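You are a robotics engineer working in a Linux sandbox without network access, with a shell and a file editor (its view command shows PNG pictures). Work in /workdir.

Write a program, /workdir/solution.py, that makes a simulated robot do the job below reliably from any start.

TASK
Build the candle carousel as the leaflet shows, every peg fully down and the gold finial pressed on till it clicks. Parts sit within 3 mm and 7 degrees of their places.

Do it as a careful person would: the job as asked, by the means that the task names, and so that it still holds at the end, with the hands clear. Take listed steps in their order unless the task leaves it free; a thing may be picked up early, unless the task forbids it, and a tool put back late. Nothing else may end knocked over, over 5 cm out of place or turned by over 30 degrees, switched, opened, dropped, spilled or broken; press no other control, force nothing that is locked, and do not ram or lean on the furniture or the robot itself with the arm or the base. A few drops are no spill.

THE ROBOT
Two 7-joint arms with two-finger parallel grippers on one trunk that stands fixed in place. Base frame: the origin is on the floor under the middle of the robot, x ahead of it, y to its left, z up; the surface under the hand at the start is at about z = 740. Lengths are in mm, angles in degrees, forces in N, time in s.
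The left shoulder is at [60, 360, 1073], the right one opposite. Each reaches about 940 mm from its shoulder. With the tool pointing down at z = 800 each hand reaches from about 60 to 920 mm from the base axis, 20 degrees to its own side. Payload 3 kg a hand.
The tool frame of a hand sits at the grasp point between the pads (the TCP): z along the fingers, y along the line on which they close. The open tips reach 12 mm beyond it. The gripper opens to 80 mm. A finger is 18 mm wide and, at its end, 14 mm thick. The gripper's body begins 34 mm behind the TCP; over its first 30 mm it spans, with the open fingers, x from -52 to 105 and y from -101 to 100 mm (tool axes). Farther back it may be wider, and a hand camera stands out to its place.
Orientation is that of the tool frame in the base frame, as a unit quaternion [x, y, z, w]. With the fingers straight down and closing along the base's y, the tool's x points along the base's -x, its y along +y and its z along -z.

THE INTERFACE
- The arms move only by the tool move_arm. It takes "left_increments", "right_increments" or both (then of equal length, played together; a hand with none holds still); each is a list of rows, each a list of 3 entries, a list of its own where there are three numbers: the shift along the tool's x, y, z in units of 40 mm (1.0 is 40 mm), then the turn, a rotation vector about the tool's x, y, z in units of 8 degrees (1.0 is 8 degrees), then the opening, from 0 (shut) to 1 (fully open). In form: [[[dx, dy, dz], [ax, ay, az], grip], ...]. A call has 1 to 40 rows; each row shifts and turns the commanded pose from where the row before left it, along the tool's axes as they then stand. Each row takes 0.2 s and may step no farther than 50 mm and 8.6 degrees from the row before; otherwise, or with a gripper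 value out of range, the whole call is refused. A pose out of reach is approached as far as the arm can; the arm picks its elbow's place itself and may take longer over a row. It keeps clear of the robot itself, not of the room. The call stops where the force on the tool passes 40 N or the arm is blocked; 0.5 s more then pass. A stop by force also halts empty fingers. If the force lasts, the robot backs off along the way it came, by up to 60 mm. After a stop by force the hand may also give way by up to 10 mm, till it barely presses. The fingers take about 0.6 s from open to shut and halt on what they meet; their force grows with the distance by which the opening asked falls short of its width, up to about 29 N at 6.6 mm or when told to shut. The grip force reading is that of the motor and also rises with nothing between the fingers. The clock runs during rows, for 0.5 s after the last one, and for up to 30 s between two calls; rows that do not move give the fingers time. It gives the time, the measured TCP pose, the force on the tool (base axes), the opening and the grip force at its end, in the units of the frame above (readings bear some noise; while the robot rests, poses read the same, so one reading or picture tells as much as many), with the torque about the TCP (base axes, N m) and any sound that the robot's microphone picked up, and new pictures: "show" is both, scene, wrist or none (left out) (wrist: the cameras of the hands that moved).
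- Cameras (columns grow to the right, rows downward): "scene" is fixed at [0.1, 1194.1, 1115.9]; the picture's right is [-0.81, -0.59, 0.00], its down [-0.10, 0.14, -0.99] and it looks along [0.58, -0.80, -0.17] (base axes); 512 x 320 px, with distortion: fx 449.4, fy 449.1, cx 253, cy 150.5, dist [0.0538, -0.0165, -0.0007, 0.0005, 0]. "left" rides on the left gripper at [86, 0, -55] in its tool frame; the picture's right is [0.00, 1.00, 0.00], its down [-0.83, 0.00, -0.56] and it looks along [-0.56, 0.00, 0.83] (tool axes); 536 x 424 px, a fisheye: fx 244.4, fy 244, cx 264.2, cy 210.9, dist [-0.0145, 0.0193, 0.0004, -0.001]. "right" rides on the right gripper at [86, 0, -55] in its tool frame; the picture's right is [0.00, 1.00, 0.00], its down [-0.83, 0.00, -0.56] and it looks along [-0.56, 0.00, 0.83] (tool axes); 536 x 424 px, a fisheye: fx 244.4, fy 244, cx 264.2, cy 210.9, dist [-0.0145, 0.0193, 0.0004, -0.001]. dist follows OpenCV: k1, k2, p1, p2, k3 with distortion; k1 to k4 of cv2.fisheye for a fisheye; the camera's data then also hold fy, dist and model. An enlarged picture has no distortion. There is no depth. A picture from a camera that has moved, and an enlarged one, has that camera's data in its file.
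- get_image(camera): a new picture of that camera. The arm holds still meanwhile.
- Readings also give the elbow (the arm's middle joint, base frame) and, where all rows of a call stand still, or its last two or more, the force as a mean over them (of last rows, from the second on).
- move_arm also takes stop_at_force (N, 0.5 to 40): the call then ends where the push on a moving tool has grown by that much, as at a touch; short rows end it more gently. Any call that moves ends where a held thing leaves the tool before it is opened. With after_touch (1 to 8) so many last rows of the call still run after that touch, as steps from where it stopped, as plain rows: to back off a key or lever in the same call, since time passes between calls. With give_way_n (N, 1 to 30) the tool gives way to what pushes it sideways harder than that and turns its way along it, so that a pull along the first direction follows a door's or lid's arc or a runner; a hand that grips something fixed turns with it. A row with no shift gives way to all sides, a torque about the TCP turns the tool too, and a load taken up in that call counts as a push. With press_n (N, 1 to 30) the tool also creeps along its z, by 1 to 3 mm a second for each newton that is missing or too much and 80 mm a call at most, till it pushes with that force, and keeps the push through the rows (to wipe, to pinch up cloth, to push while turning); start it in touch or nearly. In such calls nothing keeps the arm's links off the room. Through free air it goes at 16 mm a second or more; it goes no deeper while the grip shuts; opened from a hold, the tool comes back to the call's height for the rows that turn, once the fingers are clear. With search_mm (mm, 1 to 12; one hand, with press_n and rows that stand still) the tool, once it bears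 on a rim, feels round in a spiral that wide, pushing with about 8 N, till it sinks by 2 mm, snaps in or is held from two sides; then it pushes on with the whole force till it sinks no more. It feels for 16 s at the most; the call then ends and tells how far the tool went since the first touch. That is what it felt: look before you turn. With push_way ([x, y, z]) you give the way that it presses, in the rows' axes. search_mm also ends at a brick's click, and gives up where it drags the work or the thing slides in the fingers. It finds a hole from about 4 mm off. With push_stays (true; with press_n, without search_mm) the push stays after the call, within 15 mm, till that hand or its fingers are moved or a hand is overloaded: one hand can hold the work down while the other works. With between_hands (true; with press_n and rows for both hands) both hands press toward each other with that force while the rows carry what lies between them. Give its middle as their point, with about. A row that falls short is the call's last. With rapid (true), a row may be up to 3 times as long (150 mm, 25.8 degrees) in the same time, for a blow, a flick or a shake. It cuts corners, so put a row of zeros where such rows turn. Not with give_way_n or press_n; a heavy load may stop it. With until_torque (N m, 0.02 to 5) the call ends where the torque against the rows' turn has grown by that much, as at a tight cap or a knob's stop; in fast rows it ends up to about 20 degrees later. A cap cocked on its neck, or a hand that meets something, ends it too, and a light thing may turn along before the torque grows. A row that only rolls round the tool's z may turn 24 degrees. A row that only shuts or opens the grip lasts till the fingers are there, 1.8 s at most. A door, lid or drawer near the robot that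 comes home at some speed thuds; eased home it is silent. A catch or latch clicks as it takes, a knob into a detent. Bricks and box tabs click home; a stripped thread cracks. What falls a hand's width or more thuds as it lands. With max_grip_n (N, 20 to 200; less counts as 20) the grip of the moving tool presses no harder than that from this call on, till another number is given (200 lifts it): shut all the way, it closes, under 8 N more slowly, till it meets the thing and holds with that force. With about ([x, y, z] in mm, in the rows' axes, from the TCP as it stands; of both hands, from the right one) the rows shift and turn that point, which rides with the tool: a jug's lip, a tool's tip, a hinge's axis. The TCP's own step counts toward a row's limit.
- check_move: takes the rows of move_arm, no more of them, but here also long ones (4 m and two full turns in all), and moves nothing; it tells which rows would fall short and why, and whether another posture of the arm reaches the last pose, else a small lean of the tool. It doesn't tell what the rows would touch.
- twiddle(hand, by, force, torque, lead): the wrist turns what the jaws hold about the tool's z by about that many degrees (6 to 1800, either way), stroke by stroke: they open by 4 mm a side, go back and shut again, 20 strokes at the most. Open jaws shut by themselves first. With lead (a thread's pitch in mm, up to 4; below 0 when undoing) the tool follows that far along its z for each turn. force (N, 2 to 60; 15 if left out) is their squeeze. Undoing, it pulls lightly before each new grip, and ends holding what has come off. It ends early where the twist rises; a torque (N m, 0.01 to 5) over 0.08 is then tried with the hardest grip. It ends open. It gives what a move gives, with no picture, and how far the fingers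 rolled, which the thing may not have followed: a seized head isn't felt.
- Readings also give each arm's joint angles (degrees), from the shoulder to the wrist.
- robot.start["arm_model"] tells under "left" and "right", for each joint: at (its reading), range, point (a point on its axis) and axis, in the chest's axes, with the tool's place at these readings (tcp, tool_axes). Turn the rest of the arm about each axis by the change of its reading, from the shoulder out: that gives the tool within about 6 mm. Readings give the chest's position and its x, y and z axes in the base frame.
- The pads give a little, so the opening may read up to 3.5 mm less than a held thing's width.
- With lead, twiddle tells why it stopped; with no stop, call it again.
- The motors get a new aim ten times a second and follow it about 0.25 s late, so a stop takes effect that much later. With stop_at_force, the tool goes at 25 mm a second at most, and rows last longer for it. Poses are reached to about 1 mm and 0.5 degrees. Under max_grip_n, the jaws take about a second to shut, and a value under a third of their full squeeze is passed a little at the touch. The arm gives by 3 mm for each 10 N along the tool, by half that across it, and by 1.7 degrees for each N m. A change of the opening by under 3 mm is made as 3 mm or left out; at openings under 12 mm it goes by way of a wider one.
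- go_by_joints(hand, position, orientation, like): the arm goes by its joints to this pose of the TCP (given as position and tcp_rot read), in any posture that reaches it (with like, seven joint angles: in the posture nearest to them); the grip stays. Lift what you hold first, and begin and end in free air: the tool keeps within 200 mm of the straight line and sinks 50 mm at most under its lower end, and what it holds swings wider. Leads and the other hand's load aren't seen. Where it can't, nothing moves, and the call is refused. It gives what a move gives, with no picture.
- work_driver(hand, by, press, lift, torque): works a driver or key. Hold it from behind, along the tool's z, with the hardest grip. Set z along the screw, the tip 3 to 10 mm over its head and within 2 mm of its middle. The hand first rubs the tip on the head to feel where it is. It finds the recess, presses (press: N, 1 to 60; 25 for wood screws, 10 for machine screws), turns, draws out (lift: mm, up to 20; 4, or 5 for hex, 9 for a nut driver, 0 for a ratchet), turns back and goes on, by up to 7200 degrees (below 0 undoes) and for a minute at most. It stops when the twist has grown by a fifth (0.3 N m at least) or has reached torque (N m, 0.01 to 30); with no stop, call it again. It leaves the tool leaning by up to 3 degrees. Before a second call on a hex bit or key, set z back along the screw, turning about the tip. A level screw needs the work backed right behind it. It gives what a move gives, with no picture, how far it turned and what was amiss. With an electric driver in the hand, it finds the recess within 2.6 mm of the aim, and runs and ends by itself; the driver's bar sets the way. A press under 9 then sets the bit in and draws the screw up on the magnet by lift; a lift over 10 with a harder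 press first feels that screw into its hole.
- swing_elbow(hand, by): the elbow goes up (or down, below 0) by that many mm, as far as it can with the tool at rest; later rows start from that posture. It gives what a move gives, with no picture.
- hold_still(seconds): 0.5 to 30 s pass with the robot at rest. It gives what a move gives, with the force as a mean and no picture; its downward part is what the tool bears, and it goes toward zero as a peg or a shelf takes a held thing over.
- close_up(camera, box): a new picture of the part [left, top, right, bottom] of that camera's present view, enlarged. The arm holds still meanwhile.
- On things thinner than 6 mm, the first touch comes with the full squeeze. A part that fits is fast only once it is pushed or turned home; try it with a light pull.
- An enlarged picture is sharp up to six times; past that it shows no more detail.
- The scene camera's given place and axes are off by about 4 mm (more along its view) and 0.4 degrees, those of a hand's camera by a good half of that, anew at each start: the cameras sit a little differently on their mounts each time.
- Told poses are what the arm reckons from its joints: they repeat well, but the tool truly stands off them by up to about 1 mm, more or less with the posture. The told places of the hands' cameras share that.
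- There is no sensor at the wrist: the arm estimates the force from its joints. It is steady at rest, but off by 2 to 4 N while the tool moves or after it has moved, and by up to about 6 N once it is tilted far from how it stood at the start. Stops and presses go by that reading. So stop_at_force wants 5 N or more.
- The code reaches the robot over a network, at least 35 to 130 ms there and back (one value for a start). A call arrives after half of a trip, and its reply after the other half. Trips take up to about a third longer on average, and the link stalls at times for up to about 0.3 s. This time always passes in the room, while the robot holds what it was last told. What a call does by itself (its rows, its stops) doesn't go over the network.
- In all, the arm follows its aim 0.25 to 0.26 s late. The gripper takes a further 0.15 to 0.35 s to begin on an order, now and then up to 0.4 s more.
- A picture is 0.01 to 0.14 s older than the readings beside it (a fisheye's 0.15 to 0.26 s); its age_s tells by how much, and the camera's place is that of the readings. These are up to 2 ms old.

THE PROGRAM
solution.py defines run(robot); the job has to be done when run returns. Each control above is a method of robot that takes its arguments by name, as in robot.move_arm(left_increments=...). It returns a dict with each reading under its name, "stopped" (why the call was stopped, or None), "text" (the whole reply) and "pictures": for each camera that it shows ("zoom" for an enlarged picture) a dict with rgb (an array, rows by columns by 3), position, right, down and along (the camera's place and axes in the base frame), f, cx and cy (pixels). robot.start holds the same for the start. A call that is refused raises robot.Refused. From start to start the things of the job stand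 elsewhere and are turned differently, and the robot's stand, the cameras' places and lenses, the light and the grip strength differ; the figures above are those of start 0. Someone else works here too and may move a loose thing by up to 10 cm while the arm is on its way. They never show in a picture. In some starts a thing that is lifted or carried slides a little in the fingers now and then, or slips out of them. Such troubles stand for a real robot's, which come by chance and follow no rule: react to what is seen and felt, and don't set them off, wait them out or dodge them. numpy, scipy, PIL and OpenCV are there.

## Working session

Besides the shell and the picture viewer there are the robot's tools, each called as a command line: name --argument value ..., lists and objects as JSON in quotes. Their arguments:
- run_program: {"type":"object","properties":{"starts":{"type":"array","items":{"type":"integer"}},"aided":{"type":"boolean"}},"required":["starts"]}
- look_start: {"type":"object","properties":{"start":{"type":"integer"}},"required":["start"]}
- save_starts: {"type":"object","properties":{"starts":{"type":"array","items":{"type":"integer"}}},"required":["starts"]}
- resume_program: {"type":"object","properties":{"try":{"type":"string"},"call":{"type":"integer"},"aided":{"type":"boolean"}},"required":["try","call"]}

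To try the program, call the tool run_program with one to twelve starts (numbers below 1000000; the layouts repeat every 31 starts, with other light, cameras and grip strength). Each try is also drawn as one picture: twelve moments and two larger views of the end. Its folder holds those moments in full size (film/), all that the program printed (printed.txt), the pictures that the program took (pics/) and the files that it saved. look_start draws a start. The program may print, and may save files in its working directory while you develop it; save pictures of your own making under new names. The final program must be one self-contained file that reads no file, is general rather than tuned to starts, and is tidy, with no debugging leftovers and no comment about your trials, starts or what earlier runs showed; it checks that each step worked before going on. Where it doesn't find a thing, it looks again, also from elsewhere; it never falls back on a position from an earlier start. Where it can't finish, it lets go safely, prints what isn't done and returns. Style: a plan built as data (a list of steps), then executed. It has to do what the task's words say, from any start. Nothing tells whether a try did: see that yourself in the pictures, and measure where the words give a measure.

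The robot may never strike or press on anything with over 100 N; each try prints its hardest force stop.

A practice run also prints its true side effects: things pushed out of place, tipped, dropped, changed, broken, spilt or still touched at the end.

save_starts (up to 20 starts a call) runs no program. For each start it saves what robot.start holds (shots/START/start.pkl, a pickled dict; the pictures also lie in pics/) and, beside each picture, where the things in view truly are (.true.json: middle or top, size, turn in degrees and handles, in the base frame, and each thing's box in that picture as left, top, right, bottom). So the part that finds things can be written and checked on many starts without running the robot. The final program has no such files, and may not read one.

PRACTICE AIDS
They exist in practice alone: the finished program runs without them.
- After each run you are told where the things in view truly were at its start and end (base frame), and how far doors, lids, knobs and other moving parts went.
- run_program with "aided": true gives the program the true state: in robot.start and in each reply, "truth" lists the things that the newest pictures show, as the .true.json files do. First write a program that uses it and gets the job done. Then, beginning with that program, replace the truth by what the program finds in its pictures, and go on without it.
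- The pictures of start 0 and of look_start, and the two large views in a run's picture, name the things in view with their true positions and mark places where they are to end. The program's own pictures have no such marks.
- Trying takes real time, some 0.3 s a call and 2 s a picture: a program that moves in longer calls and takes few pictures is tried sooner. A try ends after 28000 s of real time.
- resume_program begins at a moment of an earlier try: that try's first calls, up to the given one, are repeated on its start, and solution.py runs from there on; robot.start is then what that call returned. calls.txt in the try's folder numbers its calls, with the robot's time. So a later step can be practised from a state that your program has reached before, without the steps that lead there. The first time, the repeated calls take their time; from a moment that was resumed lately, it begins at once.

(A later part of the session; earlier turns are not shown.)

```bash
cd /workdir; cat src/f_arm* src/g_kinds*
```

```text
# ---------------------------------------------------------------- the arms

UPPER_ARM, FOREARM, WRIST_OFFSET, HAND_LENGTH = 326.6, 392.8, 88, 207
LONGEST = 714    # the distance from shoulder to wrist that is not to be passed


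class Trouble(Exception):
    """A step did not go as it should."""


def across(v, axis):
    return v - axis * np.sum(v * axis, -1, keepdims=True)


class Arm:
    """One arm: its reach, its moves, its fingers and its camera."""

    def __init__(self, robot, side):
        self.robot, self.side, self.reading = robot, side, robot.start
        self.sign = 1 if side == 'left' else -1
        chest = pose(np.transpose(robot.start['chest axes']), robot.start['chest position'])
        self.shoulder = carry(chest, robot.start['arm_model'][side]['point'][0])
        self.home = shift(620, 540 * self.sign, 1140) @ DOWN
        self.lens, self.mount, self.opening = robot.start['pictures'][side], MOUNT, self.width()
        self.aim = self.told()               # the pose that the arm has last been told to hold
        self.load, self.hold = None, None    # the thing in the fingers, and the grip on it
        self.trying, self.failures = None, []    # the pose that it is working toward, and those that came to nothing
        self.heard, self.offsets = '', []    # the sounds since it took the thing; how the camera's told place was off

    def read(self, name):
        return np.array(self.reading[f'{self.side}_{name}'], float)

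    def told(self):
        return pose(Rotation.from_quat(self.read('tcp_rot')).as_matrix(), self.read('position'))

    def width(self):
        return float(self.read('width'))

    # Reach

    def wrist(self, T):
        """With the elbow up: the place of the wrist, and the way from there along the forearm."""
        z = T[..., :3, 2]
        back = T[..., :3, 3] - HAND_LENGTH * z
        forearm = self.shoulder - back
        for _ in range(3):
            inward = self.shoulder - back - WRIST_OFFSET * unit(across(forearm, z))
            span = norm(inward, axis=-1, keepdims=True)
            rise = np.arccos(np.clip((FOREARM ** 2 + span ** 2 - UPPER_ARM ** 2) / (2 * FOREARM * span), -1, 1)) + 0.2
            forearm = np.cos(rise) * unit(inward) + np.sin(rise) * unit(across(UP, unit(inward)))
        return self.shoulder - inward, forearm

    def posture(self, T):
        """The wrist's distance from the shoulder, its bend, and the winding of the last joint."""
        wrist, forearm = self.wrist(T)
        x, y = np.sum(forearm * T[..., :3, 0], -1), np.sum(forearm * T[..., :3, 1], -1)
        winding = wrap(np.degrees(np.arctan2(y, x)) + 45 * self.sign) - 45 * self.sign
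        return norm(wrist - self.shoulder, axis=-1), angle(-forearm, T[..., :3, 2]), winding

    def plain_joints(self, T):
        """The joint angles for a pose with the elbow straight up."""
        (wrist, forearm), (span, bend, winding) = self.wrist(T), self.posture(T)
        out, under = wrist - self.shoulder, unit(across(-UP, forearm))
        cosines = [(UPPER_ARM ** 2 + b ** 2 - c ** 2) / (2 * UPPER_ARM * b) for b, c in ((span, FOREARM), (FOREARM, span))]
        at_shoulder, at_elbow = np.degrees(np.arccos(np.clip(cosines, -1, 1)))
        sweep, roll = np.degrees(np.arctan2([out[1], T[:3, 2] @ np.cross(under, forearm)], [out[0], T[:3, 2] @ under]))
        return np.array([-self.sign * sweep, angle(out, UP) - at_shoulder - 14.6, 0, 206.7 - at_elbow,
                         -self.sign * roll, bend, self.sign * winding])

    def wound_up(self):
        return np.abs(self.read('joint angles') - self.plain_joints(self.aim))[[0, 2]].max() > 55

    def strain(self, T, lenient=False):
        """How near the poses are to the arm's limits; infinite beyond them."""
        span, bend, winding = self.posture(T)
        nearness = np.stack([(span - LONGEST) / 50 + 1, (400 - span) / 110, (50 - bend) / 35, (bend - 115) / 35,
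                             (np.abs(winding + 45 * self.sign) - 100) / 55])
        return np.where(nearness.max(0) < 1 + 0.08 * lenient, 1.5 * np.sum(np.maximum(nearness, 0) ** 2, 0), np.inf)

    def drawn_in(self, T):
        """The poses, drawn toward the shoulder where the arm is too short for them."""
        inward = self.shoulder - self.wrist(T)[0]
        return pose(at=unit(inward) * np.maximum(norm(inward, axis=-1, keepdims=True) - LONGEST - 2, 0)) @ T

    # Moves

    def split(self, T):
        """A pose as position, lean and a yaw that is counted the way the last joint winds."""
        lean, out = swing(-UP, T[:3, 2]), T[:3, 3] - self.shoulder
        near = np.degrees(np.arctan2(out[1], out[0])) + self.posture(T)[2]
        return np.array([*T[:3, 3], *lean, near + wrap(heading(spin(-lean) @ T @ DOWN) - near)])

    def line(self, start, end, pace=45.0):
        """Poses from start to end, a row's length apart."""
        a, b = self.split(start), self.split(end)
        if apart(start, end)[1] < 20:
            b[6] = a[6] + wrap(b[6] - a[6])
        count = int(np.ceil(max(norm((b - a)[:3]) / pace, norm((b - a)[3:]) / min(pace, 7.5), 1)))
        v = a + (b - a) * np.linspace(0, 1, count + 1)[1:, None]
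        return pose(at=v[:, :3]) @ spin(v[:, 3:6]) @ turn('z', v[:, 6]) @ DOWN

    def path(self, stops, pace=45.0):
        return np.concatenate([self.line(a, b, pace) for a, b in zip([self.aim, *stops], stops)])

    def rows(self, path):
        steps = inv(np.concatenate([[self.aim], path[:-1]])) @ path
        grip = float(np.clip(self.opening / 80, 0, 1))
        rows = [[(step[:3, 3] / 40).tolist(), (rotation_of(step) / 8).tolist(), grip] for step in steps]
        return {f'{self.side}_increments': rows}

    def reaches(self, *stops):
        path = self.path(stops)
        reply = self.robot.check_move(**self.rows(path[::-1 - (len(path) - 1) // 40][::-1]))
        if 'fall short' in reply['text']: LOG.append(('   ' + reply['text'][:260], 0, stops[-1], 'reach'))  #DEV
        return 'fall short' not in reply['text']

    def note(self, reply, T):
        """Takes in the reply to a move to T; tells whether the tool got there."""
        self.reading, self.heard = reply, self.heard + str(reply.get('heard', ''))
        miss = inv(T) @ self.told()
        arrived = not reply['stopped'] and norm(miss[:3, 3]) < 5 and norm(rotation_of(miss)) < 4
        self.aim = T @ pose(at=miss[:3, 3] / 4) @ spin(rotation_of(miss) / 4) if arrived else self.told()
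        if self.load and self.width() < max(0.4 * self.hold['width'], self.hold['width'] - 12):
            self.load.state, self.load.T, self.load = 'lost', self.told(), None
            raise Trouble(f'a part slipped out of the {self.side} hand')
        return arrived

    def go(self, *stops, pace=45.0, **options):
        """Moves through the poses; tells whether it got to the last one."""
        path = self.path(stops, pace)
        parts = [path[first:first + 40] for first in range(0, len(path), 40)]
        return all(self.note(self.robot.move_arm(**self.rows(part), **options), part[-1]) for part in parts)

    def swing_to(self, T):
        """Goes to a pose by the joints, in a plain elbow-up posture; tells whether it got there."""
        try:
            reply = self.robot.go_by_joints(hand=self.side, position=T[:3, 3].tolist(), like=self.plain_joints(T).tolist(),
                                            orientation=Rotation.from_matrix(T[:3, :3]).as_quat().tolist())
        except self.robot.Refused:
            return False
        arrived = self.note(reply, T)
        self.aim = self.told()
        return arrived

    def lift_elbow(self):
        return self.note(self.robot.swing_elbow(hand=self.side, by=200), self.aim)

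    def lower(self, level, force, pace=1.5):
        """Goes straight down to a level, or till it bears on something with that force; gives the level it got to."""
        for _ in range(4):
            before = self.told()[2, 3]
            if self.go(raised(self.aim, level - self.aim[2, 3]), pace=pace, stop_at_force=force):
                break
            if before - self.told()[2, 3] < 0.8:
                break
        return self.told()[2, 3]

    def fingers(self, opening):
        self.opening = opening
        self.go(self.aim)

    def points(self):
        """Points all over the hand and what it holds, in the tool's axes."""
        load = [carry(inv(self.hold['held']), self.load.kind.points[::4])] if self.load else []
        return np.vstack([hand_points(round(self.width())), *load])

    # The camera

    def seen(self, picture):
        tool = camera_pose(picture) @ inv(MOUNT)
        self.offsets.append((self.told() - tool)[:3, 3])
        tool = pose(at=np.median(self.offsets, 0)) @ tool
        return View(picture, tool @ self.mount, place_planes(tool, hand_shape(round(self.width())).solids), tool)

    def view(self):
        return self.seen(self.robot.get_image(camera=self.side)['pictures'][self.side])

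    def zoom(self, points):
        """An enlarged picture that takes in the points."""
        wide = View(self.lens, self.told() @ self.mount)
        uv = np.clip(wide.project(points), 0, wide.size)
        middle, half = (uv.min(0) + uv.max(0)) / 2, np.maximum(np.ptp(uv, axis=0) / 2, 30)
        box = np.clip([middle - half, middle + half + 1], 0, wide.size).astype(int).ravel().tolist()
        return self.seen(self.robot.close_up(camera=self.side, box=box)['pictures']['zoom'])

    def view_load(self):
        return self.zoom(carry(self.told() @ inv(self.hold['held']), self.load.kind.points))

    def station(self, centre, distance):
        """A pose from which the camera looks down on a point, past the fingers."""
        stands = pose(at=centre) @ turn('y', np.arange(15, -45, -5)) @ DOWN
        stands = stands @ shift(*(distance * np.array([0.31, 0, -0.95]) - MOUNT[:3, 3]))
        return self.drawn_in(stands[np.argmin(np.minimum(self.strain(stands), 9) + 0.07 * np.arange(len(stands)))])

    def calibrate(self):
        """Finds how the camera truly sits, from the finger pads in its picture, if they show well."""
        self.fingers(44)
        width = self.width()
        pads, view = pads_shape(width), self.zoom(carry(self.told(), corners((-14, 14), (-38, 38), (-12, 14))))
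        view.hand = NOTHING
        T = polish(pads, view.tool, [view], (4, 3, 2, 1, 0.5), (4, 4, 4, 0.01, 0.01, 0.01))
        T = fit(pads, T, [view], (0.6, 0.4, 0.2, 0.15, 0.15), (4, 4, 4, 0.1, 0.1, 0.15))
        self.fingers(80)
        LOG.append(('pads', rate(pads, T[None], [view], 0.25)[0], inv(view.tool) @ T, 'calibrate'))  #DEV
        if rate(pads, T[None], [view], 0.25)[0] > 0.6:
            self.mount = inv(T) @ view.T

    def sheet(self, centre, half):
        """A sharp picture of the square of table round a point."""
        quarters = [corners((-15 * i, half * i), (-15 * j, half * j), (0,)) for i in (-1, 1) for j in (-1, 1)]
        tiles = quarters if half > 150 else [np.vstack(quarters)]
        return mosaic(self.view(), [self.zoom(centre + tile) for tile in tiles], centre, half, 0.6)


# ---------------------------------------------------------------- the kinds of things

FREE, FLAT = (6, 6, 6, 20, 20, 20), (6, 6, 0.3, 0.2, 0.2, 10)


@dataclass(eq=False)
class Kind:
    """What all things of one sort share."""
    name: str
    shape: Shape
    count: int
    fold: int            # it looks the same after 1 / fold of a turn; 0 for a round thing
    key: tuple           # a point in it and that point's ink, to tell where to search
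    rests: np.ndarray    # the ways it comes to rest
    pitch: float = 3.0   # the search's step
    slack: tuple = FREE
    yaws: float = 360    # the range of headings that is searched

    @cached_property
    def points(self):
        return np.vstack([self.shape.skin[:, :3], self.shape.edges[:, :3]])

    @cached_property
    def radius(self):
        return norm(self.points - self.shape.middle, axis=1).max()

    @cached_property
    def resting(self):
        """Its poses on a surface at height 0, with the key point over the origin."""
        poses = []
        for rest in self.rests:
            points, key = carry(rest, self.points), carry(rest, self.key[:3])
            span = self.yaws if abs(rest[2, 2]) < 0.999 or self.fold == 1 else 360 / self.fold if self.fold else 1
            step = np.degrees(1.7 * self.pitch / norm((points - key)[:, :2], axis=1).max())
            yaws = turn('z', np.arange(-span / 2, span / 2, step))
            poses.append(yaws @ shift(-key[0], -key[1], -points[:, 2].min()) @ rest)
        return np.concatenate(poses)


def tipped(*degrees, axis='y'):
    return turn(axis, np.array(degrees, float))


LEAFLET = Kind('leaflet', leaflet_shape(), 1, 1, (30, 0, 55, WHITE), tipped(0), 12, FLAT, 50)
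LEFT_TRAY = Kind('left tray', left_tray_shape(), 1, 1, (-30, 20, 8, WOOD), tipped(0), 12, FLAT)
RIGHT_TRAY = Kind('right tray', right_tray_shape(), 1, 1, (0, -20, 8, WOOD), tipped(0), 12, FLAT)
PLINTH = Kind('plinth', plinth_shape(), 1, 3, (60, 35, 20, WOOD), tipped(0), 6, FLAT)
TURNTABLE = Kind('turntable', turntable_shape(), 1, 3, (0, 0, 25, GREEN), tipped(0, 18, 110), 6)
SNOWMAN = Kind('snowman', snowman_shape(), 3, 0, (0, 0, 22, WHITE), tipped(0, 68, 94))
PILLAR = Kind('pillar', pillar_shape(), 3, 0, (0, 0, 52, RED), tipped(0, 90))
CANDLE = Kind('candle', candle_shape(), 3, 0, (0, 0, 35, WHITE), tipped(0, 90))
CANOPY = Kind('canopy', canopy_shape(), 1, 3, (0, 0, 8, WOOD), tipped(0), 5)
HUB = Kind('hub', hub_shape(), 1, 6, (0, 0, 12, RED), tipped(0, 14, 90, 162), 4)
FINIAL = Kind('finial', finial_shape(), 1, 0, (0, 0, 24, GOLD), tipped(0, 84))
VANE = Kind('vane', vane_shape(), 6, 1, (50, 0, 5, WOOD),
            tipped(8, -5, 3, 0, -7, -6) @ tipped(-31, -81, 158, 131, 90, -125, axis='x'), 4.5)
TRAYS = LEFT_TRAY, RIGHT_TRAY
FITTINGS = LEAFLET, *TRAYS, PLINTH
PARTS = TURNTABLE, HUB, PILLAR, CANOPY, FINIAL, SNOWMAN, CANDLE, VANE

# Where the trays hold parts, and how well a picture must bear out that one is there.
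HOLDERS = {TURNTABLE: (LEFT_TRAY, product(shift(85, 66, 9), round_about(12)[:4]), 0.4),
           PILLAR: (LEFT_TRAY, shift([-115, -60, -5], 90, 9), 0.15),
           CANOPY: (LEFT_TRAY, shift([5], -52, 16), 0.4),
           CANDLE: (RIGHT_TRAY, shift([-115, -65, -15], -60, 8.5), 0.2),
           VANE: (RIGHT_TRAY, shift(np.arange(-125, 126, 50), 110, 23.6) @ turn('z', -90) @ turn('y', 3), 0.38)}
```

```bash
cd /workdir; cat src/h_scene* src/i_grips*
```

```text
# ---------------------------------------------------------------- what is where

TABLE = 740.0
CORNER, CELLS = np.array([250, -900]), np.array([1000, 1800])


@dataclass(eq=False)
class Thing:
    kind: Kind
    T: np.ndarray
    state: str = 'loose'    # or 'held', 'built' or 'lost'
    base: 'Thing' = None    # what it has been set into
    layings: int = 0        # how often it has been laid down for a new grip
    misses: int = 0         # how often it did not go in

    @property
    def middle(self):
        return carry(self.T, self.kind.shape.middle)

    @property
    def points(self):
        return carry(self.T, self.kind.points)

    @property
    def root(self):
        return self.base.root if self.base else self

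    def rests_on(self, other):
        return self is other or (self.base is not None and self.base.rests_on(other))

    @property
    def racked(self):
        return self.kind is VANE and self.T[2, 2] > 0.99

    def lies_on(self, tray):
        return tray.kind in TRAYS and self.kind in PARTS and (np.abs(carry(inv(tray.T), self.middle)) < (150, 130, 99)).all()


def joined(things, T):
    """The things as one shape, in the axes of T."""
    shape = Shape()
    for thing in things:
        shape.include(thing.kind.shape, inv(T) @ thing.T)
    return shape


def cells(points):
    """The points' places in a map of the table, one cell to the millimetre."""
    return tuple(np.moveaxis(np.clip(points[..., :2] - CORNER, 0, CELLS - 1).astype(int), -1, 0))


def disc(radius):
    return cv2.getStructuringElement(cv2.MORPH_ELLIPSE, (2 * int(radius) + 1,) * 2)


def relief(things):
    """The map of the height of whatever is uppermost."""
    heights = np.full(CELLS, TABLE, np.float32)
    for thing in things:
        points = thing.points
        np.maximum.at(heights, cells(points), points[:, 2])
    return cv2.morphologyEx(heights, cv2.MORPH_CLOSE, np.ones((7, 7), np.uint8))


def solids_of(things, near, within=120):
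    close = [t for t in things if norm((t.middle - near)[:2]) < t.kind.radius + within]
    return np.concatenate([NOTHING] + [place_planes(t.T, t.kind.shape.solids) for t in close])


def surfaced(kind, T, eye, others):
    """The pose, brought toward the eye if it is sunk into the table or a tray."""
    points, floor = carry(T, kind.points), TABLE + 3 * Thing(kind, T).racked
    for tray in others:
        if tray.kind in TRAYS and kind not in FITTINGS:
            floor = floor + 8 * (np.abs(carry(inv(tray.T), points)[:, :2]) < (146, 126)).all(1)
    way = eye - points.mean(0)
    return pose(at=way / max(way[2], 0.5 * norm(way)) * max(0, (floor - 1 - points[:, 2]).max())) @ T


def refine(kind, T, views, others, spread, slack):
    """How well the pictures bear out the best pose near T, and that pose."""
    solids = solids_of(others, carry(T, kind.shape.middle))
    T = polish(kind.shape, T, views, spread * 0.7 ** np.arange(1 + np.log(0.75 / spread) // np.log(0.7)), slack, solids)
    T = fit(kind.shape, T, views, (1.0, 0.6), np.array(slack) / 3, solids)
    shown = max(view.visible(carry(T, kind.points[::9]), solids).mean() for view in views)
    score = rate(kind.shape, T[None], views, 0.8, solids, 300)[0] * min(1, shown / 0.6) * (1 - 0.2 * (T[2, 2] < -0.4))
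    return score, surfaced(kind, T, np.mean([view.eye for view in views], 0), others)


def distinct(kind, poses, count):
    """The first so many of the poses that differ from each other."""
    chosen, marks = [], kind.points[::len(kind.points) // 8] * ((1, 1, 1) if kind.fold else (0, 0, 1))
    for T in poses:
        if all(norm(carry(T, marks) - carry(other, marks), axis=1).mean() > 2 * kind.pitch for other in chosen):
            chosen.append(T)
        if len(chosen) == count:
            break
    return chosen


class Scene:
    """The table and the things that have been found on it."""

    def __init__(self):
        self.things, self.table = [], np.ones(CELLS, np.uint8)
        self.ghosts = []    # finds that a closer look did not bear out

    def all(self, *kinds, state=None):
        return [t for t in self.things if t.kind in kinds and state in (None, t.state)]

    def but(self, *things):
        return [t for t in self.things if t not in things and t.state in ('loose', 'built')]

    def carried_by(self, thing):
        """The thing and all that goes with it when it is slid."""
        return [t for t in self.but() if t.rests_on(thing) or t.lies_on(thing)]

    def front(self):
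        return min(t.points[:, 0].min() for t in self.all(*TRAYS))

    def move(self, thing, T):
        """Gives a thing a new pose; what is built on it goes along."""
        change = T @ inv(thing.T)
        for other in self.things:
            if other.rests_on(thing):
                other.T = change @ other.T

    def forget(self, things):
        self.things = [t for t in self.things if t not in things]

    def find_table(self, views):
        """Marks the table's top: the outline round its blue."""
        points = np.dstack([*(np.indices(CELLS // 2) * 2 + CORNER[:, None, None] + 1), np.full(CELLS // 2, TABLE)])
        blue = sum(view.look_up(view.paint, BLUE, points) * view.holds(view.project(points)) for view in views)
        blue = cv2.morphologyEx(cv2.morphologyEx(np.uint8(blue > 0.6), cv2.MORPH_OPEN, disc(4)), cv2.MORPH_CLOSE, disc(20))
        _, labels, stats, _ = cv2.connectedComponentsWithStats(blue)
        large = np.uint8((stats[labels, 4] > 0.2 * stats[1:, 4].max()) & (labels > 0))
        self.table = cv2.fillConvexPoly(self.table * 0, 2 * cv2.convexHull(cv2.findNonZero(large)), 1)

    def guesses(self, kind, views, things):
        """The resting poses of a kind that the pictures bear out best."""
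        spots = np.mgrid[0:CELLS[0]:kind.pitch, 0:CELLS[1]:kind.pitch].reshape(2, -1).T + CORNER
        spots = spots[cv2.dilate(self.table, disc(8))[cells(spots)] > 0]
        floor = relief([t for t in things if (t.kind in FITTINGS or t.base) and kind not in FITTINGS])[cells(spots)]
        spots = np.column_stack([spots, floor])[floor < TABLE + 40]
        likely = np.zeros(len(spots), bool)
        for height in np.unique(carry(kind.resting, kind.key[:3])[:, 2].round()):
            keys = spots + height * UP
            for view in views:
                paint = view.look_up(view.paint, kind.key[3], keys + prism(ring(8, 5), 0, 0)[:5, None]).max(0)
                keep = view.holds(view.project(keys)) & (paint > 0.5) & ~likely
                for thing in things:
                    keep[keep] = ~hidden(keys[keep] + 6 * UP, view.eye, place_planes(thing.T, thing.kind.shape.solids))
                likely |= keep
        spots, found = spots[likely], []
        block = np.unique(spots[:, :2] // (40 * kind.pitch), axis=0, return_inverse=True)[1]
        for i in np.unique(block):
            group = spots[block == i]
            group = group[np.argsort(norm(group - group.mean(0), axis=1))]
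            for rest in kind.resting:
                poses = pose(at=group) @ rest
                score = rate(kind.shape, poses, views, 0.6 * kind.pitch, count=60) * (1 - 0.2 * (rest[2, 2] < -0.4))
                found.append((score.max(), poses[score.argmax()]))
        return [T for _, T in sorted(found, key=lambda pair: -pair[0])]

    def is_taken(self, kind, T):
        """Whether the pose is off the table, runs into something or is that of a thing that is known already."""
        others = [t for t in self.but() if (t.kind in FITTINGS) == (kind in FITTINGS)]
        solids, points = solids_of(others, carry(T, kind.shape.middle), kind.radius), carry(T, kind.shape.skin[::7, :3])
        gap = depths(solids, points).min(0, initial=99)
        twins = [t for t in others + self.ghosts if t.kind is kind and norm(t.middle - points.mean(0)) < 40]
        return ((gap < 2).mean() > 0.3 or (gap < -3).mean() > 0.04 or self.table[cells(points)].mean() < 0.45
                or any((cKDTree(t.points[:, :2]).query(points[:, :2])[0] < 3).mean() > 0.7 for t in twins))

    def accept(self, kind, poses, views, spread, slack, least):
        """Refines the poses and keeps the best as things."""
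        rated = [refine(kind, T, views, self.but(), spread, slack) for T in poses]
        for score, T in sorted(rated, key=lambda pair: -pair[0]):
            if not self.is_taken(kind, T): LOG.append((kind.name, score, T, len(self.all(kind)) < kind.count and score > least))  #DEV
            if score > least and len(self.all(kind)) < kind.count and not self.is_taken(kind, T):
                self.things.append(Thing(kind, T))

    def correct(self, thing, poses, views, least=0.2):
        """Moves a tray or the plinth to the best fit near some poses; tells whether the pictures bear that out."""
        score, T = max((refine(thing.kind, T, views, self.but(thing), 3, FLAT) for T in poses), key=lambda pair: pair[0])
        LOG.append((thing.kind.name, score, T, 'correct'))  #DEV
        if score > least:
            likes = T @ round_about(thing.kind.fold)
            self.move(thing, likes[apart(likes, thing.T)[1].argmin()])
        return score > least

    def follow(self, thing, views):
        """Checks that a tray or the plinth is still in its place, and finds it again if it is not."""
        if not self.correct(thing, [thing.T], views, 0.3):
            others = [t for t in self.but() if not t.rests_on(thing)]
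            self.correct(thing, distinct(thing.kind, self.guesses(thing.kind, views, others)[:400], 12), views, 0.3)

    def locate_base(self, base, views):
        """Corrects the pose of a base, with the help of what is built on it; gives it as it leans, or None if it is gone."""
        group, spins = [t for t in self.but() if t.rests_on(base)], base.kind in PARTS
        whole = base.kind is HUB and len(self.all(VANE, state='built')) == VANE.count
        firm, lean = [t for t in group if whole or t.kind is not VANE], 1.5 if spins else 0.2
        for again in (spins, False):
            shape, solids = joined(firm, base.T), solids_of(self.but(*firm), base.middle)
            score, T = locate(shape, base.T, views, solids, (2, 2, 0.7, lean, lean, 3), (5, 5, 0.7, lean, lean, 8))
            if not again:
                break
            shape, solids = joined(group, base.T), solids_of(self.but(*group), base.middle)
            half = 180 if len(group) > 1 and len(views) > 1 else 180 // base.kind.fold
            turns = np.arange(-half, half, 5)
            scores = [rate(shape, P[None], views, 1.2, solids, 1500)[0] for P in T @ turn('z', turns)]
            best = turns[np.argmax(scores * (1 - np.abs(turns) / 1500))]
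            LOG.append((base.kind.name, best, shift(*100 * np.array([max(scores), scores[half // 5], np.median(scores)])), 'sweep'))  #DEV
            if abs(best) <= 5:
                break
            self.move(base, base.T @ turn('z', wrap(heading(T) - heading(base.T)) + best))
        LOG.append((base.kind.name, score, pose(at=(T - base.T)[:3, 3]) @ pose((T @ inv(base.T))[:3, :3]), 'base'))  #DEV
        if score < 0.17:
            return None
        if spins:
            self.move(base.root, pose(at=(T - base.T)[:3, 3] * (1, 1, 0)) @ base.root.T)
        self.move(base, pose(at=T[:3, 3]) @ turn('z', heading(T)))
        return T

    def review(self, thing, views):
        """Corrects a thing's pose from close pictures; tells whether it is there."""
        kind, others = thing.kind, self.but(thing)
        score, thing.T = refine(kind, thing.T, views, others, 2, FREE)
        LOG.append((kind.name, score, thing.T, 'review'))  #DEV
        if score < 0.45 or (kind is VANE and not thing.racked):
            guesses = [T for T in self.guesses(kind, views, others) if norm(carry(T, kind.shape.middle) - thing.middle) < 30]
            rated = [refine(kind, T, views, others, kind.pitch, FREE) for T in distinct(kind, guesses, 10)]
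            score, thing.T = max(rated + [(score, thing.T)], key=lambda pair: pair[0])
            LOG.append((kind.name, score, thing.T, 'again'))  #DEV
        T = fit(kind.shape, thing.T, views, (0.5, 0.3), FREE, solids_of(others, thing.middle))
        thing.T = surfaced(kind, T, views[-1].eye, others)
        return score > 0.38

    def search(self, kind, views, least=0.27):
        """Adds the things of a kind that are still missing and that the pictures show; tells if all are known."""
        if len(self.all(kind)) == kind.count:
            return True
        tray, holders, enough = HOLDERS.get(kind, (None, (), 0))
        self.accept(kind, [t.T @ holder for t in self.all(tray) for holder in holders], views, 1.5, FLAT, enough)
        missing = kind.count - len(self.all(kind))
        if missing:
            guesses = (T for T in self.guesses(kind, views, self.but())[:400] if not self.is_taken(kind, T))
            self.accept(kind, distinct(kind, guesses, 8 + 8 * missing), views, kind.pitch, kind.slack, least)
        return len(self.all(kind)) == kind.count
LOG=[]  #DEV


# ---------------------------------------------------------------- ways to hold the parts

# The tool's pose in the part's axes as the fingers begin to close, and once the part has come to rest in them.
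GRIP = np.dtype([('tool', float, (4, 4)), ('held', float, (4, 4)), ('width', int), ('opening', int), ('cost', float),
                 ('firm', bool)])
FLIPS = round_about(2)
ANY, STEEP = np.arange(-90, 91, 15), np.arange(-45, 46, 15)


def across_axis(height, width, fold=0, cost=0.0, pitches=ANY, backs=(0, 3, 6), frame=SAME):
    """Grips across a turned part's axis; pitched ones are also drawn back from it, for a part that lies."""
    frames = turn('z', np.arange(0, 360 / fold if fold else 1, 15)) @ shift(z=height) @ frame
    return [(tool, tool, width, width + 10, cost + (back / 7) ** 2, True)
            for pitch in pitches for back in (backs if abs(pitch) >= 30 else backs[:1])
            for tool in frames @ shift(back * np.sign(pitch)) @ turn('y', pitch) @ DOWN @ shift(z=-2)]


def across_bar(frames, width, cost=0.0, rolls=(0,), backs=(0, 3, 6), pitches=STEEP, skews=(0,), firm=True):
    """Grips that close along a frame's y and come from its z; rolled or skewed ones turn the bar square as they close."""
    grips = []
    for pitch, back, roll, skew in combinations(pitches, backs, rolls, skews):
        tails = shift(z=back) @ turn('y', pitch) @ DOWN @ shift(z=-2) @ FLIPS
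        opening = width + (10 if firm else 7) + (7 if width < 3 else 0) + min(abs(roll), 20) // 4 + abs(skew) // 3
        price = cost + (back / 7) ** 2 + min(abs(roll) / 13, 1.8) ** 2 + (skew / 18) ** 2
        grips += [(tool, held, width, opening, price, firm)
                  for tool, held in zip(product(frames, turn('x', roll), turn('z', skew), tails), product(frames, tails))]
    return grips


def by_tenon():
    """Grips on the two ends of a vane's tenon, with the inner finger just clear of the bar."""
    grips = []
    for pitch in ANY:
        c, s = np.cos(np.radians(pitch)), abs(np.sin(np.radians(pitch)))
        tcp = shift(np.sign(pitch) * max(0, 12 * s - 9 * c - 2.5), 0, 1.5 + 12 * c + 9 * s)
        tools = turn('x', 180) @ turn('z', 90) @ tcp @ turn('y', pitch) @ DOWN @ FLIPS
        grips += [(tool, tool, 10, 20, 1.5, False) for tool in tools]
    return grips


def pinches(heights, width, cost=0.0, backs=(3, 6)):
    """Rough grips on a round part that lies: shallow, skewed or off the middle of the pads."""
    return across_bar(shift(z=heights) @ turn('y', 90), width, cost, backs=backs, skews=(0, -15, 15, -30, 30), firm=False)


def families(kind):
    """The grips on a kind of part that are tried first."""
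    if kind is VANE:
        blade = shift(86, 0, 4.7) @ tipped(-60, 120, axis='x') @ shift(z=9)
        sides = shift(20, 0, 5) @ tipped(90, -90, 180, axis='x')
        return (sum((across_bar(shift(x, 0, 5), 9, (x - 13) / 12, (0, -8, 8, -16, 16, -22, 22)) for x in (13, 18, 23)), [])
                + across_bar(shift([18, 23, 26], 0, 5), 9, 0.8, backs=(0, 3, 5), pitches=(-37, -22, -8, 8, 22, 37))
                + across_bar(sides, 10, 0.5, (0, -8, 8, -16, 16), (3, 6), (-30, -15, 0, 15, 30))
                + across_bar(blade, 2, 0, (0, -10, 10, -20, 20, -28, 28), (0, 3), (-30, 0, 30), firm=False) + by_tenon())
    deep = (0, 3, 6, 8.5)
    return {PLINTH: across_bar(turn('z', 60) @ shift(74, 0, 35) @ round_about(24)[:12], 21, backs=(0,)),
            RIGHT_TRAY: across_bar(shift([-30, -65, -100], -60, 20), 26, backs=(0, 3)),
            TURNTABLE: across_axis(122, 6, 3, 0.3, STEEP, (0,)) + across_axis(70, 12, 3, 0, ANY, (0,)),
            SNOWMAN: across_axis(42, 19) + across_axis(22, 23, cost=0.5),
            PILLAR: across_axis(85, 17) + across_axis(52, 17, cost=0.2),
            CANDLE: sum((across_axis(z, 13, cost=cost, backs=deep) for z, cost in ((43, 0), (50, 0.4), (30, 0.3))), []),
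            CANOPY: across_bar(shift(44, 0, 6), 25, backs=(0, 3)),
            HUB: across_axis(15, 56, 6, backs=(0,)) + across_axis(9, 56, 6, 1, STEEP, (0,), DOWN),
            FINIAL: across_axis(25, 21)}[kind]


def rough_families(kind):
    """The grips that only serve to get a part out of an awkward place."""
    if kind is VANE:
        bar = product(shift([1, 9, 17, 25, 33], 0, 5), tipped(0, 90, -90, 180, axis='x'))
        options = {'backs': (5, 8.5), 'pitches': (-40, -20, 0, 20, 40), 'firm': False}
        return (across_bar(bar, 10, 0, (0, -15, 15, -30, 30, 45), skews=(0, -20, 20), **options)
                + across_bar(shift(z=-1) @ tipped(90, -90, axis='x'), 22, 0, (0, -15, 15), **options))
    ends = across_bar(shift(z=30) @ turn('x', 90), 60, 2, backs=(3, 6), firm=False)
    return {SNOWMAN: pinches([15, 21], 23) + pinches([38, 44], 19, 0.3) + pinches([61], 12, 0.6) + pinches([0], 6, 1, (0, 2)) + ends,
            FINIAL: pinches([20, 25, 30], 21) + pinches([2], 16, 1),
            PILLAR: pinches([18, 52, 86], 17), CANDLE: pinches([10, 28, 44], 13, backs=(6, 8.5))}.get(kind, [])


@cache
def grips_of(kind, rough=False):
    """The grips on a kind of part in which only the pads touch it."""
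    grips = np.array(rough_families(kind) if rough else families(kind), GRIP)
    held, first, index = unique_holds(grips)
    clear = []
    for T, width in zip(held, grips['width'][first].tolist()):
        gaps = depths(np.concatenate([hand_shape(width).solids, CAMERA.solids]), carry(inv(T), kind.points[::3])).min(1)
        clear.append(gaps[:4].min() > -0.7 and gaps[4:].min() > 4)
    return grips[np.array(clear, bool)[index]]


def unique_holds(grips):
    """The different ways in which the grips end up, the first grip of each, and which one each grip has."""
    held, first, index = np.unique(grips['held'].round(3) + 0.0, axis=0, return_index=True, return_inverse=True)
    return held, first, index.ravel()


def are_square(grips):
    """Which of the grips leave the part as it is when the fingers close."""
    return np.isclose(grips['tool'], grips['held']).all((1, 2))


def likenesses(kind):
    """The turns after which a part looks the same."""
    return round_about(kind.fold or 24)


def levelled(kind, T):
    """The same pose; a round part's is turned about its axis so that its y is level."""
    return T if kind.fold else T @ turn('z', np.degrees(np.arctan2(T[2, 1], T[2, 0])))
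```

```bash
cd /workdir; cat src/j_plan*
```

```text
# ---------------------------------------------------------------- the leaflet

@dataclass(eq=False)
class Step:
    """One line of the leaflet: the parts of a kind go into their seats in a base."""
    kind: Kind
    base: Kind
    seats: np.ndarray    # the parts' poses in the base's axes
    depth: float         # how far a part goes in
    knob: tuple          # the point of a part on which to press it home
    gap: float = 20      # the height over the hole from which the camera sees both
    sag: float = 0       # by how many degrees its own weight tips it in its seat
    clicks: bool = False

    @cached_property
    def tip(self):
        """The point of a part that goes in first."""
        return self.kind.points[:, 2].min() * UP

    @cached_property
    def mouth(self):
        """Where that point enters, in the axes of the seat."""
        return self.tip + self.depth * UP


def in_ring(radius, count, start, z):
    return round_about(count, start) @ shift(radius, 0, z)


STEPS = [Step(TURNTABLE, PLINTH, in_ring(0, 1, 0, 8), 12, (0, 0, 140), gap=45),
         Step(SNOWMAN, TURNTABLE, in_ring(30, 3, 60, 15), 10, (0, 0, 60)),
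         Step(PILLAR, PLINTH, in_ring(68, 3, 0, 8), 12, (0, 0, 104)),
         Step(CANDLE, PLINTH, in_ring(74, 3, 60, 20), 13, (0, 0, 58)),
         Step(CANOPY, PLINTH, in_ring(0, 1, 0, 100), 48, (32, 0, 8), gap=30),
         Step(HUB, PLINTH, in_ring(0, 1, 30, 130), 18, (0, 0, 33), gap=45),
         Step(FINIAL, HUB, in_ring(0, 1, 0, 24), 9, (0, 0, 42), clicks=True),
         Step(VANE, HUB, in_ring(19, 6, 0, 24), 12, (3, 0, 10), sag=2)]


def step_of(thing):
    return next(step for step in STEPS if step.kind is thing.kind)


def seats_of(scene, step):
    """The seats of a step in the base frame, upright."""
    base = scene.all(step.base)[0]
    return pose(at=(base.T @ step.seats)[:, :3, 3]) @ turn('z', heading(base.T) + heading(step.seats))


def free_seats(scene, step):
    built = scene.all(step.kind, state='built')
    return np.array([T for T in seats_of(scene, step) if all(norm((T - t.T)[:3, 3]) > 9 for t in built)])


# ---------------------------------------------------------------- choosing a grasp

APPROACH = 22    # how far the fingers come in along their own line


class Room:
    """The space that the things leave for a hand that comes from above; a lenient room asks for less margin."""

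    def __init__(self, things, lenient=False):
        self.lenient, maps = lenient, [relief(things)]
        for growth in (1, 2, 3, 4, 5):
            maps.append(cv2.dilate(maps[-1], disc(growth)))
        self.maps = np.stack(maps)

    @staticmethod
    def levels(points, level):
        """The map for each point of a hand: the wider apart the points, the more the things are grown."""
        return np.maximum(level, 3 * (points[:, 2] < -33) + 2 * (points[:, 2] < -110))

    def rise(self, poses, points, level=5):
        """How far the poses must rise for the points to pass over everything."""
        P = carry(poses, points)
        return (self.maps[(self.levels(points, level), *cells(P))] - P[..., 2]).max()

    def crowding(self, poses, points):
        """A cost for how near the hand's points come to things; infinite where they would touch."""
        P, body = carry(poses.astype(np.float32), points.astype(np.float32)), points[:, 2] < -33
        (i, j), cost = cells(P), np.zeros(len(poses))
        for level, price in ((3, 0.3), (2, 1.0), (1, 3.0), (0, np.inf)) if self.lenient else ((3, 0.3), (2, 1.0), (1, np.inf)):
            margin = np.where(body, 1 + 3 * level, 0.8 * level - 0.1 - (level == 0))
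            cost[(self.maps[self.levels(points, level + 2 * body), i, j] + margin > P[..., 2]).any(1)] = price
        return cost

    def cost(self, arm, poses, grips, cost, around=None):
        """Adds to a cost that of each pose (one row for each grip); the hand is to come in from a way back, around."""
        tilt = angle(poses[..., :3, 2], -UP)
        cost = np.where(tilt < 91 + 5 * self.lenient, cost + 0.6 * (tilt / 45) ** 2, np.inf)
        todo = np.isfinite(cost)
        cost[todo] += self.arm_cost(arm, poses[todo])
        for width, opening in np.unique(grips[['width', 'opening']]).tolist():
            closed, opened = hand_points(width), hand_points(opening)
            checks = [(self, 0, opened[opened[:, 2] > 5]), (self, 0, closed[closed[:, 2] > -33]), (self, 0, opened)]
            for room, back, points in checks + [(around, APPROACH, opened)] * bool(around):
                todo = np.isfinite(cost) & ((grips['width'] == width) & (grips['opening'] == opening))[:, None]
                batches = np.array_split(poses[todo] @ shift(z=-back), 1 + todo.sum() // 200)
                cost[todo] += np.concatenate([room.crowding(batch, points) for batch in batches]) * 0.7
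        return cost

    def arm_cost(self, arm, poses):
        """A cost for the arm's strain and for earlier failures at the poses; infinite where it would touch things."""
        cost = np.maximum(arm.strain(poses, self.lenient), arm.strain(raised(poses, 50), self.lenient))
        for failure in arm.failures:
            cost += 3 * (norm((poses - failure)[:, :3] / (0.4, 0.4, 0.4, 25), axis=(1, 2)) < 1)
        wrist, forearm = arm.wrist(poses)
        rim = np.vstack([prism(ring(65, 12), -45, -45)[:12], prism(ring(30, 6), -75, -75)[:6]])
        for centre in (wrist[:, None], (wrist + 120 * forearm)[:, None]):
            cost[(self.maps[-1 - self.lenient][cells(centre + rim)] > (centre + rim)[..., 2] + 5 * self.lenient).any(1)] = np.inf
        return cost


@dataclass(eq=False)
class Grasp:
    thing: Thing
    arm: Arm
    grip: np.void
    tool: np.ndarray
    seat: np.ndarray    # the seat that it is meant for


def hands_clear(between, first, second):
    """Whether one hand keeps clear of another at each of some poses in that other's axes."""
    clear = np.ones(len(between), bool)
    for fingers, gap in ((True, 6), (False, 18)):
        tree = cKDTree(first[(first[:, 2] > -33) == fingers])
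        for back in (0, 20, 45):
            distance = tree.query(carry(between[clear] @ shift(z=-back), second), distance_upper_bound=35)[0]
            clear[clear] = (distance > gap + 12 * (second[:, 2] < -33)).all(1)
    return clear


def blindness(step, grip):
    """A cost for how badly the camera sees the mouth of the hole past the part and the fingers."""
    mouth, camera = step.tip - step.gap * UP, grip['held'] @ MOUNT
    solids = np.concatenate([step.kind.shape.solids, place_planes(grip['held'], hand_shape(int(grip['width'])).solids)])
    sight = camera[:3, 3] - mouth
    slope = angle(sight, UP)
    unseen = hidden(mouth[None], camera[:3, 3], solids)[0] or angle(-sight, camera[:3, 2]) > 45
    return 4 * unseen + ((slope - np.clip(slope, 30, 75)) / 15) ** 2


TURNINGS = product(spin(np.array([(x, y, 0) for x in range(-90, 91, 15) for y in range(-45, 46, 15)])), round_about(24), DOWN)
SLIDES = [(0, -30), (-30, 0), (-25, -25), (0, -60), (-60, 0), (-45, -45), (-60, 30), (0, -90), (-90, 0), (-85, -40), (-115, 0)]
HANDING, DETOUR, NEVER = 6, 9, 30    # the costs of handing a vane over, of any other change of grip, and of no way


class Planner:
    """Weighs the ways to take the parts of a step and to set them in."""

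    def __init__(self, scene, arms, step):
        self.scene, self.arms, self.step, self.room = scene, arms, step, Room(scene.but())
        self.grips, self.seats, self.turns = grips_of(step.kind), free_seats(scene, step), likenesses(step.kind)

    def least(self, room, arm, poses, grips, name, cost, around=None):
        """For each grip and pose of the part, the least cost of the hand there, and the part's likeness for it."""
        tools = product(poses, self.turns)[None] @ grips[name][:, None]
        cost = room.cost(arm, tools, grips, cost[:, None], around).reshape(len(grips), len(poses), -1)
        return cost.min(2), poses @ self.turns[cost.argmin(2)]

    def settings(self, room, arm, grips):
        """For each grip and free seat, the least cost of setting the part in, and the part's pose then."""
        own = np.array([blindness(self.step, grip) if grip['firm'] else np.inf for grip in grips])
        cost, poses = self.least(room, arm, self.seats, grips, 'held', own)
        return np.where(cost < 11 + 6 * room.lenient, cost, np.inf), poses

    @cached_property
    def direct(self):
        """For each arm, grip and free seat, the cost of setting the part in at once."""
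        _, first, index = unique_holds(self.grips)
        return np.array([self.settings(self.room, arm, self.grips[first])[0][index] for arm in self.arms])

    @cached_property
    def onward(self):
        """The same, if the grip may be changed on the way."""
        best = np.minimum(self.direct.min(1, keepdims=True), 10)
        handed = np.where(self.grips['firm'], np.inf, HANDING)[:, None] + best[::-1]
        return np.minimum(np.minimum(self.direct, handed), DETOUR + best.min(0))

    def takings(self, thing, others, grips, last=None):
        """For each arm and grip, the least cost of taking the thing, and the tool's pose then."""
        room, around, T = Room(others), Room(others + [thing]), levelled(thing.kind, thing.T)[None]
        own = np.where(thing.racked & ~(are_square(grips) & grips['firm']), np.inf, grips['cost'])
        cost, poses = zip(*[self.least(room, arm, T, grips, 'tool', own, around) for arm in self.arms])
        cost, tools = np.array(cost)[..., 0], np.array(poses)[:, :, 0] @ grips['tool']
        if last:
            cost += np.minimum(apart(last.tool, tools)[1] / 40, 1.5)
            cost[int(last.arm is self.arms[0])] += 1.5
        return cost, tools

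    def priorities(self, things, costs):
        """What it costs to go on with each thing and seat, with a view to the things and seats that are then left."""
        built = carry(self.seats, self.step.kind.points[::40])
        hindrance = np.array([1 - norm((built - t.T[:3, 3])[..., :2], axis=2).min(1) / 120 for t in things]).clip(0)
        total = costs ** 2 + 3 * costs + 30 * (hindrance.sum(0) - hindrance - hindrance.sum(1, keepdims=True) / 2)
        for t, s in np.ndindex(costs.shape):
            rest = np.delete(np.delete(costs, t, 0), s, 1) ** 2
            total[t, s] += rest[linear_sum_assignment(rest)].sum()
        return total

    def choose(self, things, last=None):
        """The best grasp to go on with; it keeps near the last one, if given."""
        for grips, onward in ((self.grips, self.onward), (grips_of(self.step.kind, True), self.onward.max((0, 1)))):
            if not len(grips):
                break
            taking, tools = map(np.array, zip(*[self.takings(t, self.scene.but(t), grips, last) for t in things]))
            total = taking[..., None] + onward + (2 * (apart(self.seats, last.seat)[0] > 9) if last else 0)
            best = total.min((1, 2))
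            order = self.priorities(things, np.minimum(best, NEVER + self.onward.min((0, 1))))
            order[[last is not None and t is last.thing for t in things]] -= 40
            if np.isfinite(best).any():
                t, s = np.unravel_index(np.where(np.isfinite(best), order, np.inf).argmin(), best.shape)
                a, g = np.unravel_index(total[t, ..., s].argmin(), taking[t].shape)
                return Grasp(things[t], self.arms[a], grips[g], tools[t, a, g], self.seats[s])
        return None

    def tray_move(self, tray, things):
        """A short slide of a tray, clear of everything else, after which things on it can be taken; or None."""
        load = self.scene.carried_by(tray)
        rest, things = self.scene.but(*load), [t for t in things if t in load]
        rim, heights = tray.points[(np.abs(tray.kind.points[:, :2]) > (149, 129)).any(1)][::7], Room(rest).maps[3]
        ways = [(10.0 * len(things), None)]
        for move in shift(*np.transpose(SLIDES)):
            touches = [(heights[cells(rim + share * move[:3, 3])] > TABLE).sum() for share in np.linspace(0, 1, 8)]
            if max(touches) == touches[0] and norm(move[:3, 3]) / 25 + 2 * len(things) < min(way[0] for way in ways):
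                moved = {t: replace(t, T=move @ t.T) for t in load}
                costs = [self.takings(moved[t], rest + [moved[o] for o in load if o is not t], self.grips)[0] for t in things]
                ways.append((sum(min(cost.min() + 1, 10) for cost in costs) + norm(move[:3, 3]) / 25, move))
        return min(ways, key=lambda way: way[0])[1]

    def seat_for(self, arm, wanted):
        """The pose in which to set in the part that is held, in the wanted seat if that can be done."""
        (cost,), (poses,) = self.settings(Room(self.scene.but(), True), arm, arm.hold[None])
        return poses[np.argmin(cost + 4 * (apart(poses, wanted)[0] > 9))] if np.isfinite(cost.min()) else None

    def handover(self, giver):
        """The giver's pose and the other hand's grip for passing a part on, if that brings it nearer to its seat."""
        a = int(giver is self.arms[0])
        square = are_square(self.grips) & self.grips['firm']
        onward = (self.direct if giver.hold['firm'] else self.onward)[a].min(1)
        cost = np.where(square, onward + self.grips['cost'], np.inf)
        own = np.vstack([hand_points(int(giver.hold[name])) for name in ('width', 'opening')])
        plinth = self.scene.all(PLINTH)[0].T[:3, 3]
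        meetings = shift(plinth[0], plinth[1] - np.copysign(170, plinth[1] - giver.load.T[1, 3]), 1030) @ TURNINGS
        best = np.inf, None
        for g in np.argsort(cost)[:np.isfinite(cost).sum()]:
            if cost[g] + 1 > best[0]:
                break
            taken = self.grips[[g] * len(self.turns)]
            taken['tool'] = taken['held'] = self.turns @ taken['tool']
            between = inv(giver.hold['held']) @ taken['tool']
            for k in np.flatnonzero(hands_clear(between, own, hand_points(int(self.grips[g]['opening'])))):
                tools = meetings @ between[k]
                facing = unit(tools[:, :3, 2] - meetings[:, :3, 2])[:, 1] * giver.sign
                total = cost[g] + 4 * (1 - facing) + np.where((facing > 0.6) & (tools[:, 2, 2] < 0.1), 0, np.inf)
                for arm, poses in ((giver, meetings), (self.arms[a], tools)):
                    total += np.maximum(arm.strain(poses), arm.strain(poses @ shift(z=-100))) + (1 + poses[:, 2, 2]) ** 2
                if total.min() < best[0]:
                    best = total.min(), (meetings[total.argmin()], taken[k])
        return best[1]

    def spots(self, arm, count=3):
        """Flat places within easy reach, well away from anything tall."""
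        heights, radius = self.room.maps[1], self.step.kind.radius
        level = (cv2.morphologyEx(heights, cv2.MORPH_GRADIENT, np.ones((3, 3))) < 1) & (heights < TABLE + 10)
        level &= cv2.distanceTransform(np.uint8(relief(self.scene.all(*TRAYS, PLINTH)) == TABLE), cv2.DIST_L2, 5) < 110
        level[:int(self.scene.front()) - CORNER[0]] = False
        flat = cv2.distanceTransform(np.uint8(level) & cv2.erode(self.scene.table, disc(30)), cv2.DIST_L2, 5)
        tall = (heights > TABLE + 35) | (relief(self.scene.all(PLINTH)) > TABLE)
        free = cv2.distanceTransform(np.uint8(~tall), cv2.DIST_L2, 5)
        places = np.mgrid[0:CELLS[0]:10, 0:CELLS[1]:10].reshape(2, -1).T + CORNER
        at = cells(places)
        merit = (np.minimum(flat[at], radius + 30) + 0.3 * np.minimum(free[at], 150)
                 - 0.2 * np.maximum(norm(places - arm.shoulder[:2], axis=1) - 600, 0) - 1000 * (flat[at] < 0.8 * radius))
        spots = []
        while len(spots) < count and merit.max() > -500:
            spots.append([*places[merit.argmax()], heights[at][merit.argmax()]])
            merit[norm(places - spots[-1][:2], axis=1) < 90] = -1000
        return np.reshape(spots, (-1, 3))

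    def laying(self, arm, final=False, anyhow=False):
        """The pose in which to lay down the part that is held; if final, the next grip must be fit for setting it in."""
        kind = self.step.kind
        rests = kind.rests[-1:] if kind.fold == 0 else kind.rests
        if anyhow:
            rests = (DOWN @ inv(pose(arm.hold['held'][:3, :3])))[None]
        middles, lows = carry(rests, kind.shape.middle), carry(rests, kind.points)[..., 2].min(1)
        poses = product(pose(at=self.spots(arm)), round_about(8), shift(-middles[:, 0], -middles[:, 1], -lows) @ rests)
        drops = np.array([1, 5, 10])
        (now,), (turned,) = self.least(self.room, arm, product(shift(z=drops), poses), arm.hold[None], 'held', np.zeros(1))
        now = now.reshape(len(drops), -1) + drops[:, None] / 4
        can = np.flatnonzero(np.isfinite(now.min(0)))
        if not len(can):
            return None
        later = np.full(len(can), float(NEVER))
        for hand, onward in zip(self.arms, (self.direct if final else self.onward).min(2)):
            useful = onward < DETOUR + self.direct.min()
            if useful.any():
                cost = self.grips['cost'][useful] + onward[useful]
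                later = np.minimum(later, self.least(self.room, hand, poses[can], self.grips[useful], 'tool', cost)[0].min(0))
        k = np.argmin(later + now.min(0)[can])
        if final and later[k] > DETOUR + self.direct.min():
            return None
        return turned.reshape(len(drops), -1, 4, 4)[now[:, can[k]].argmin(), can[k]]
```

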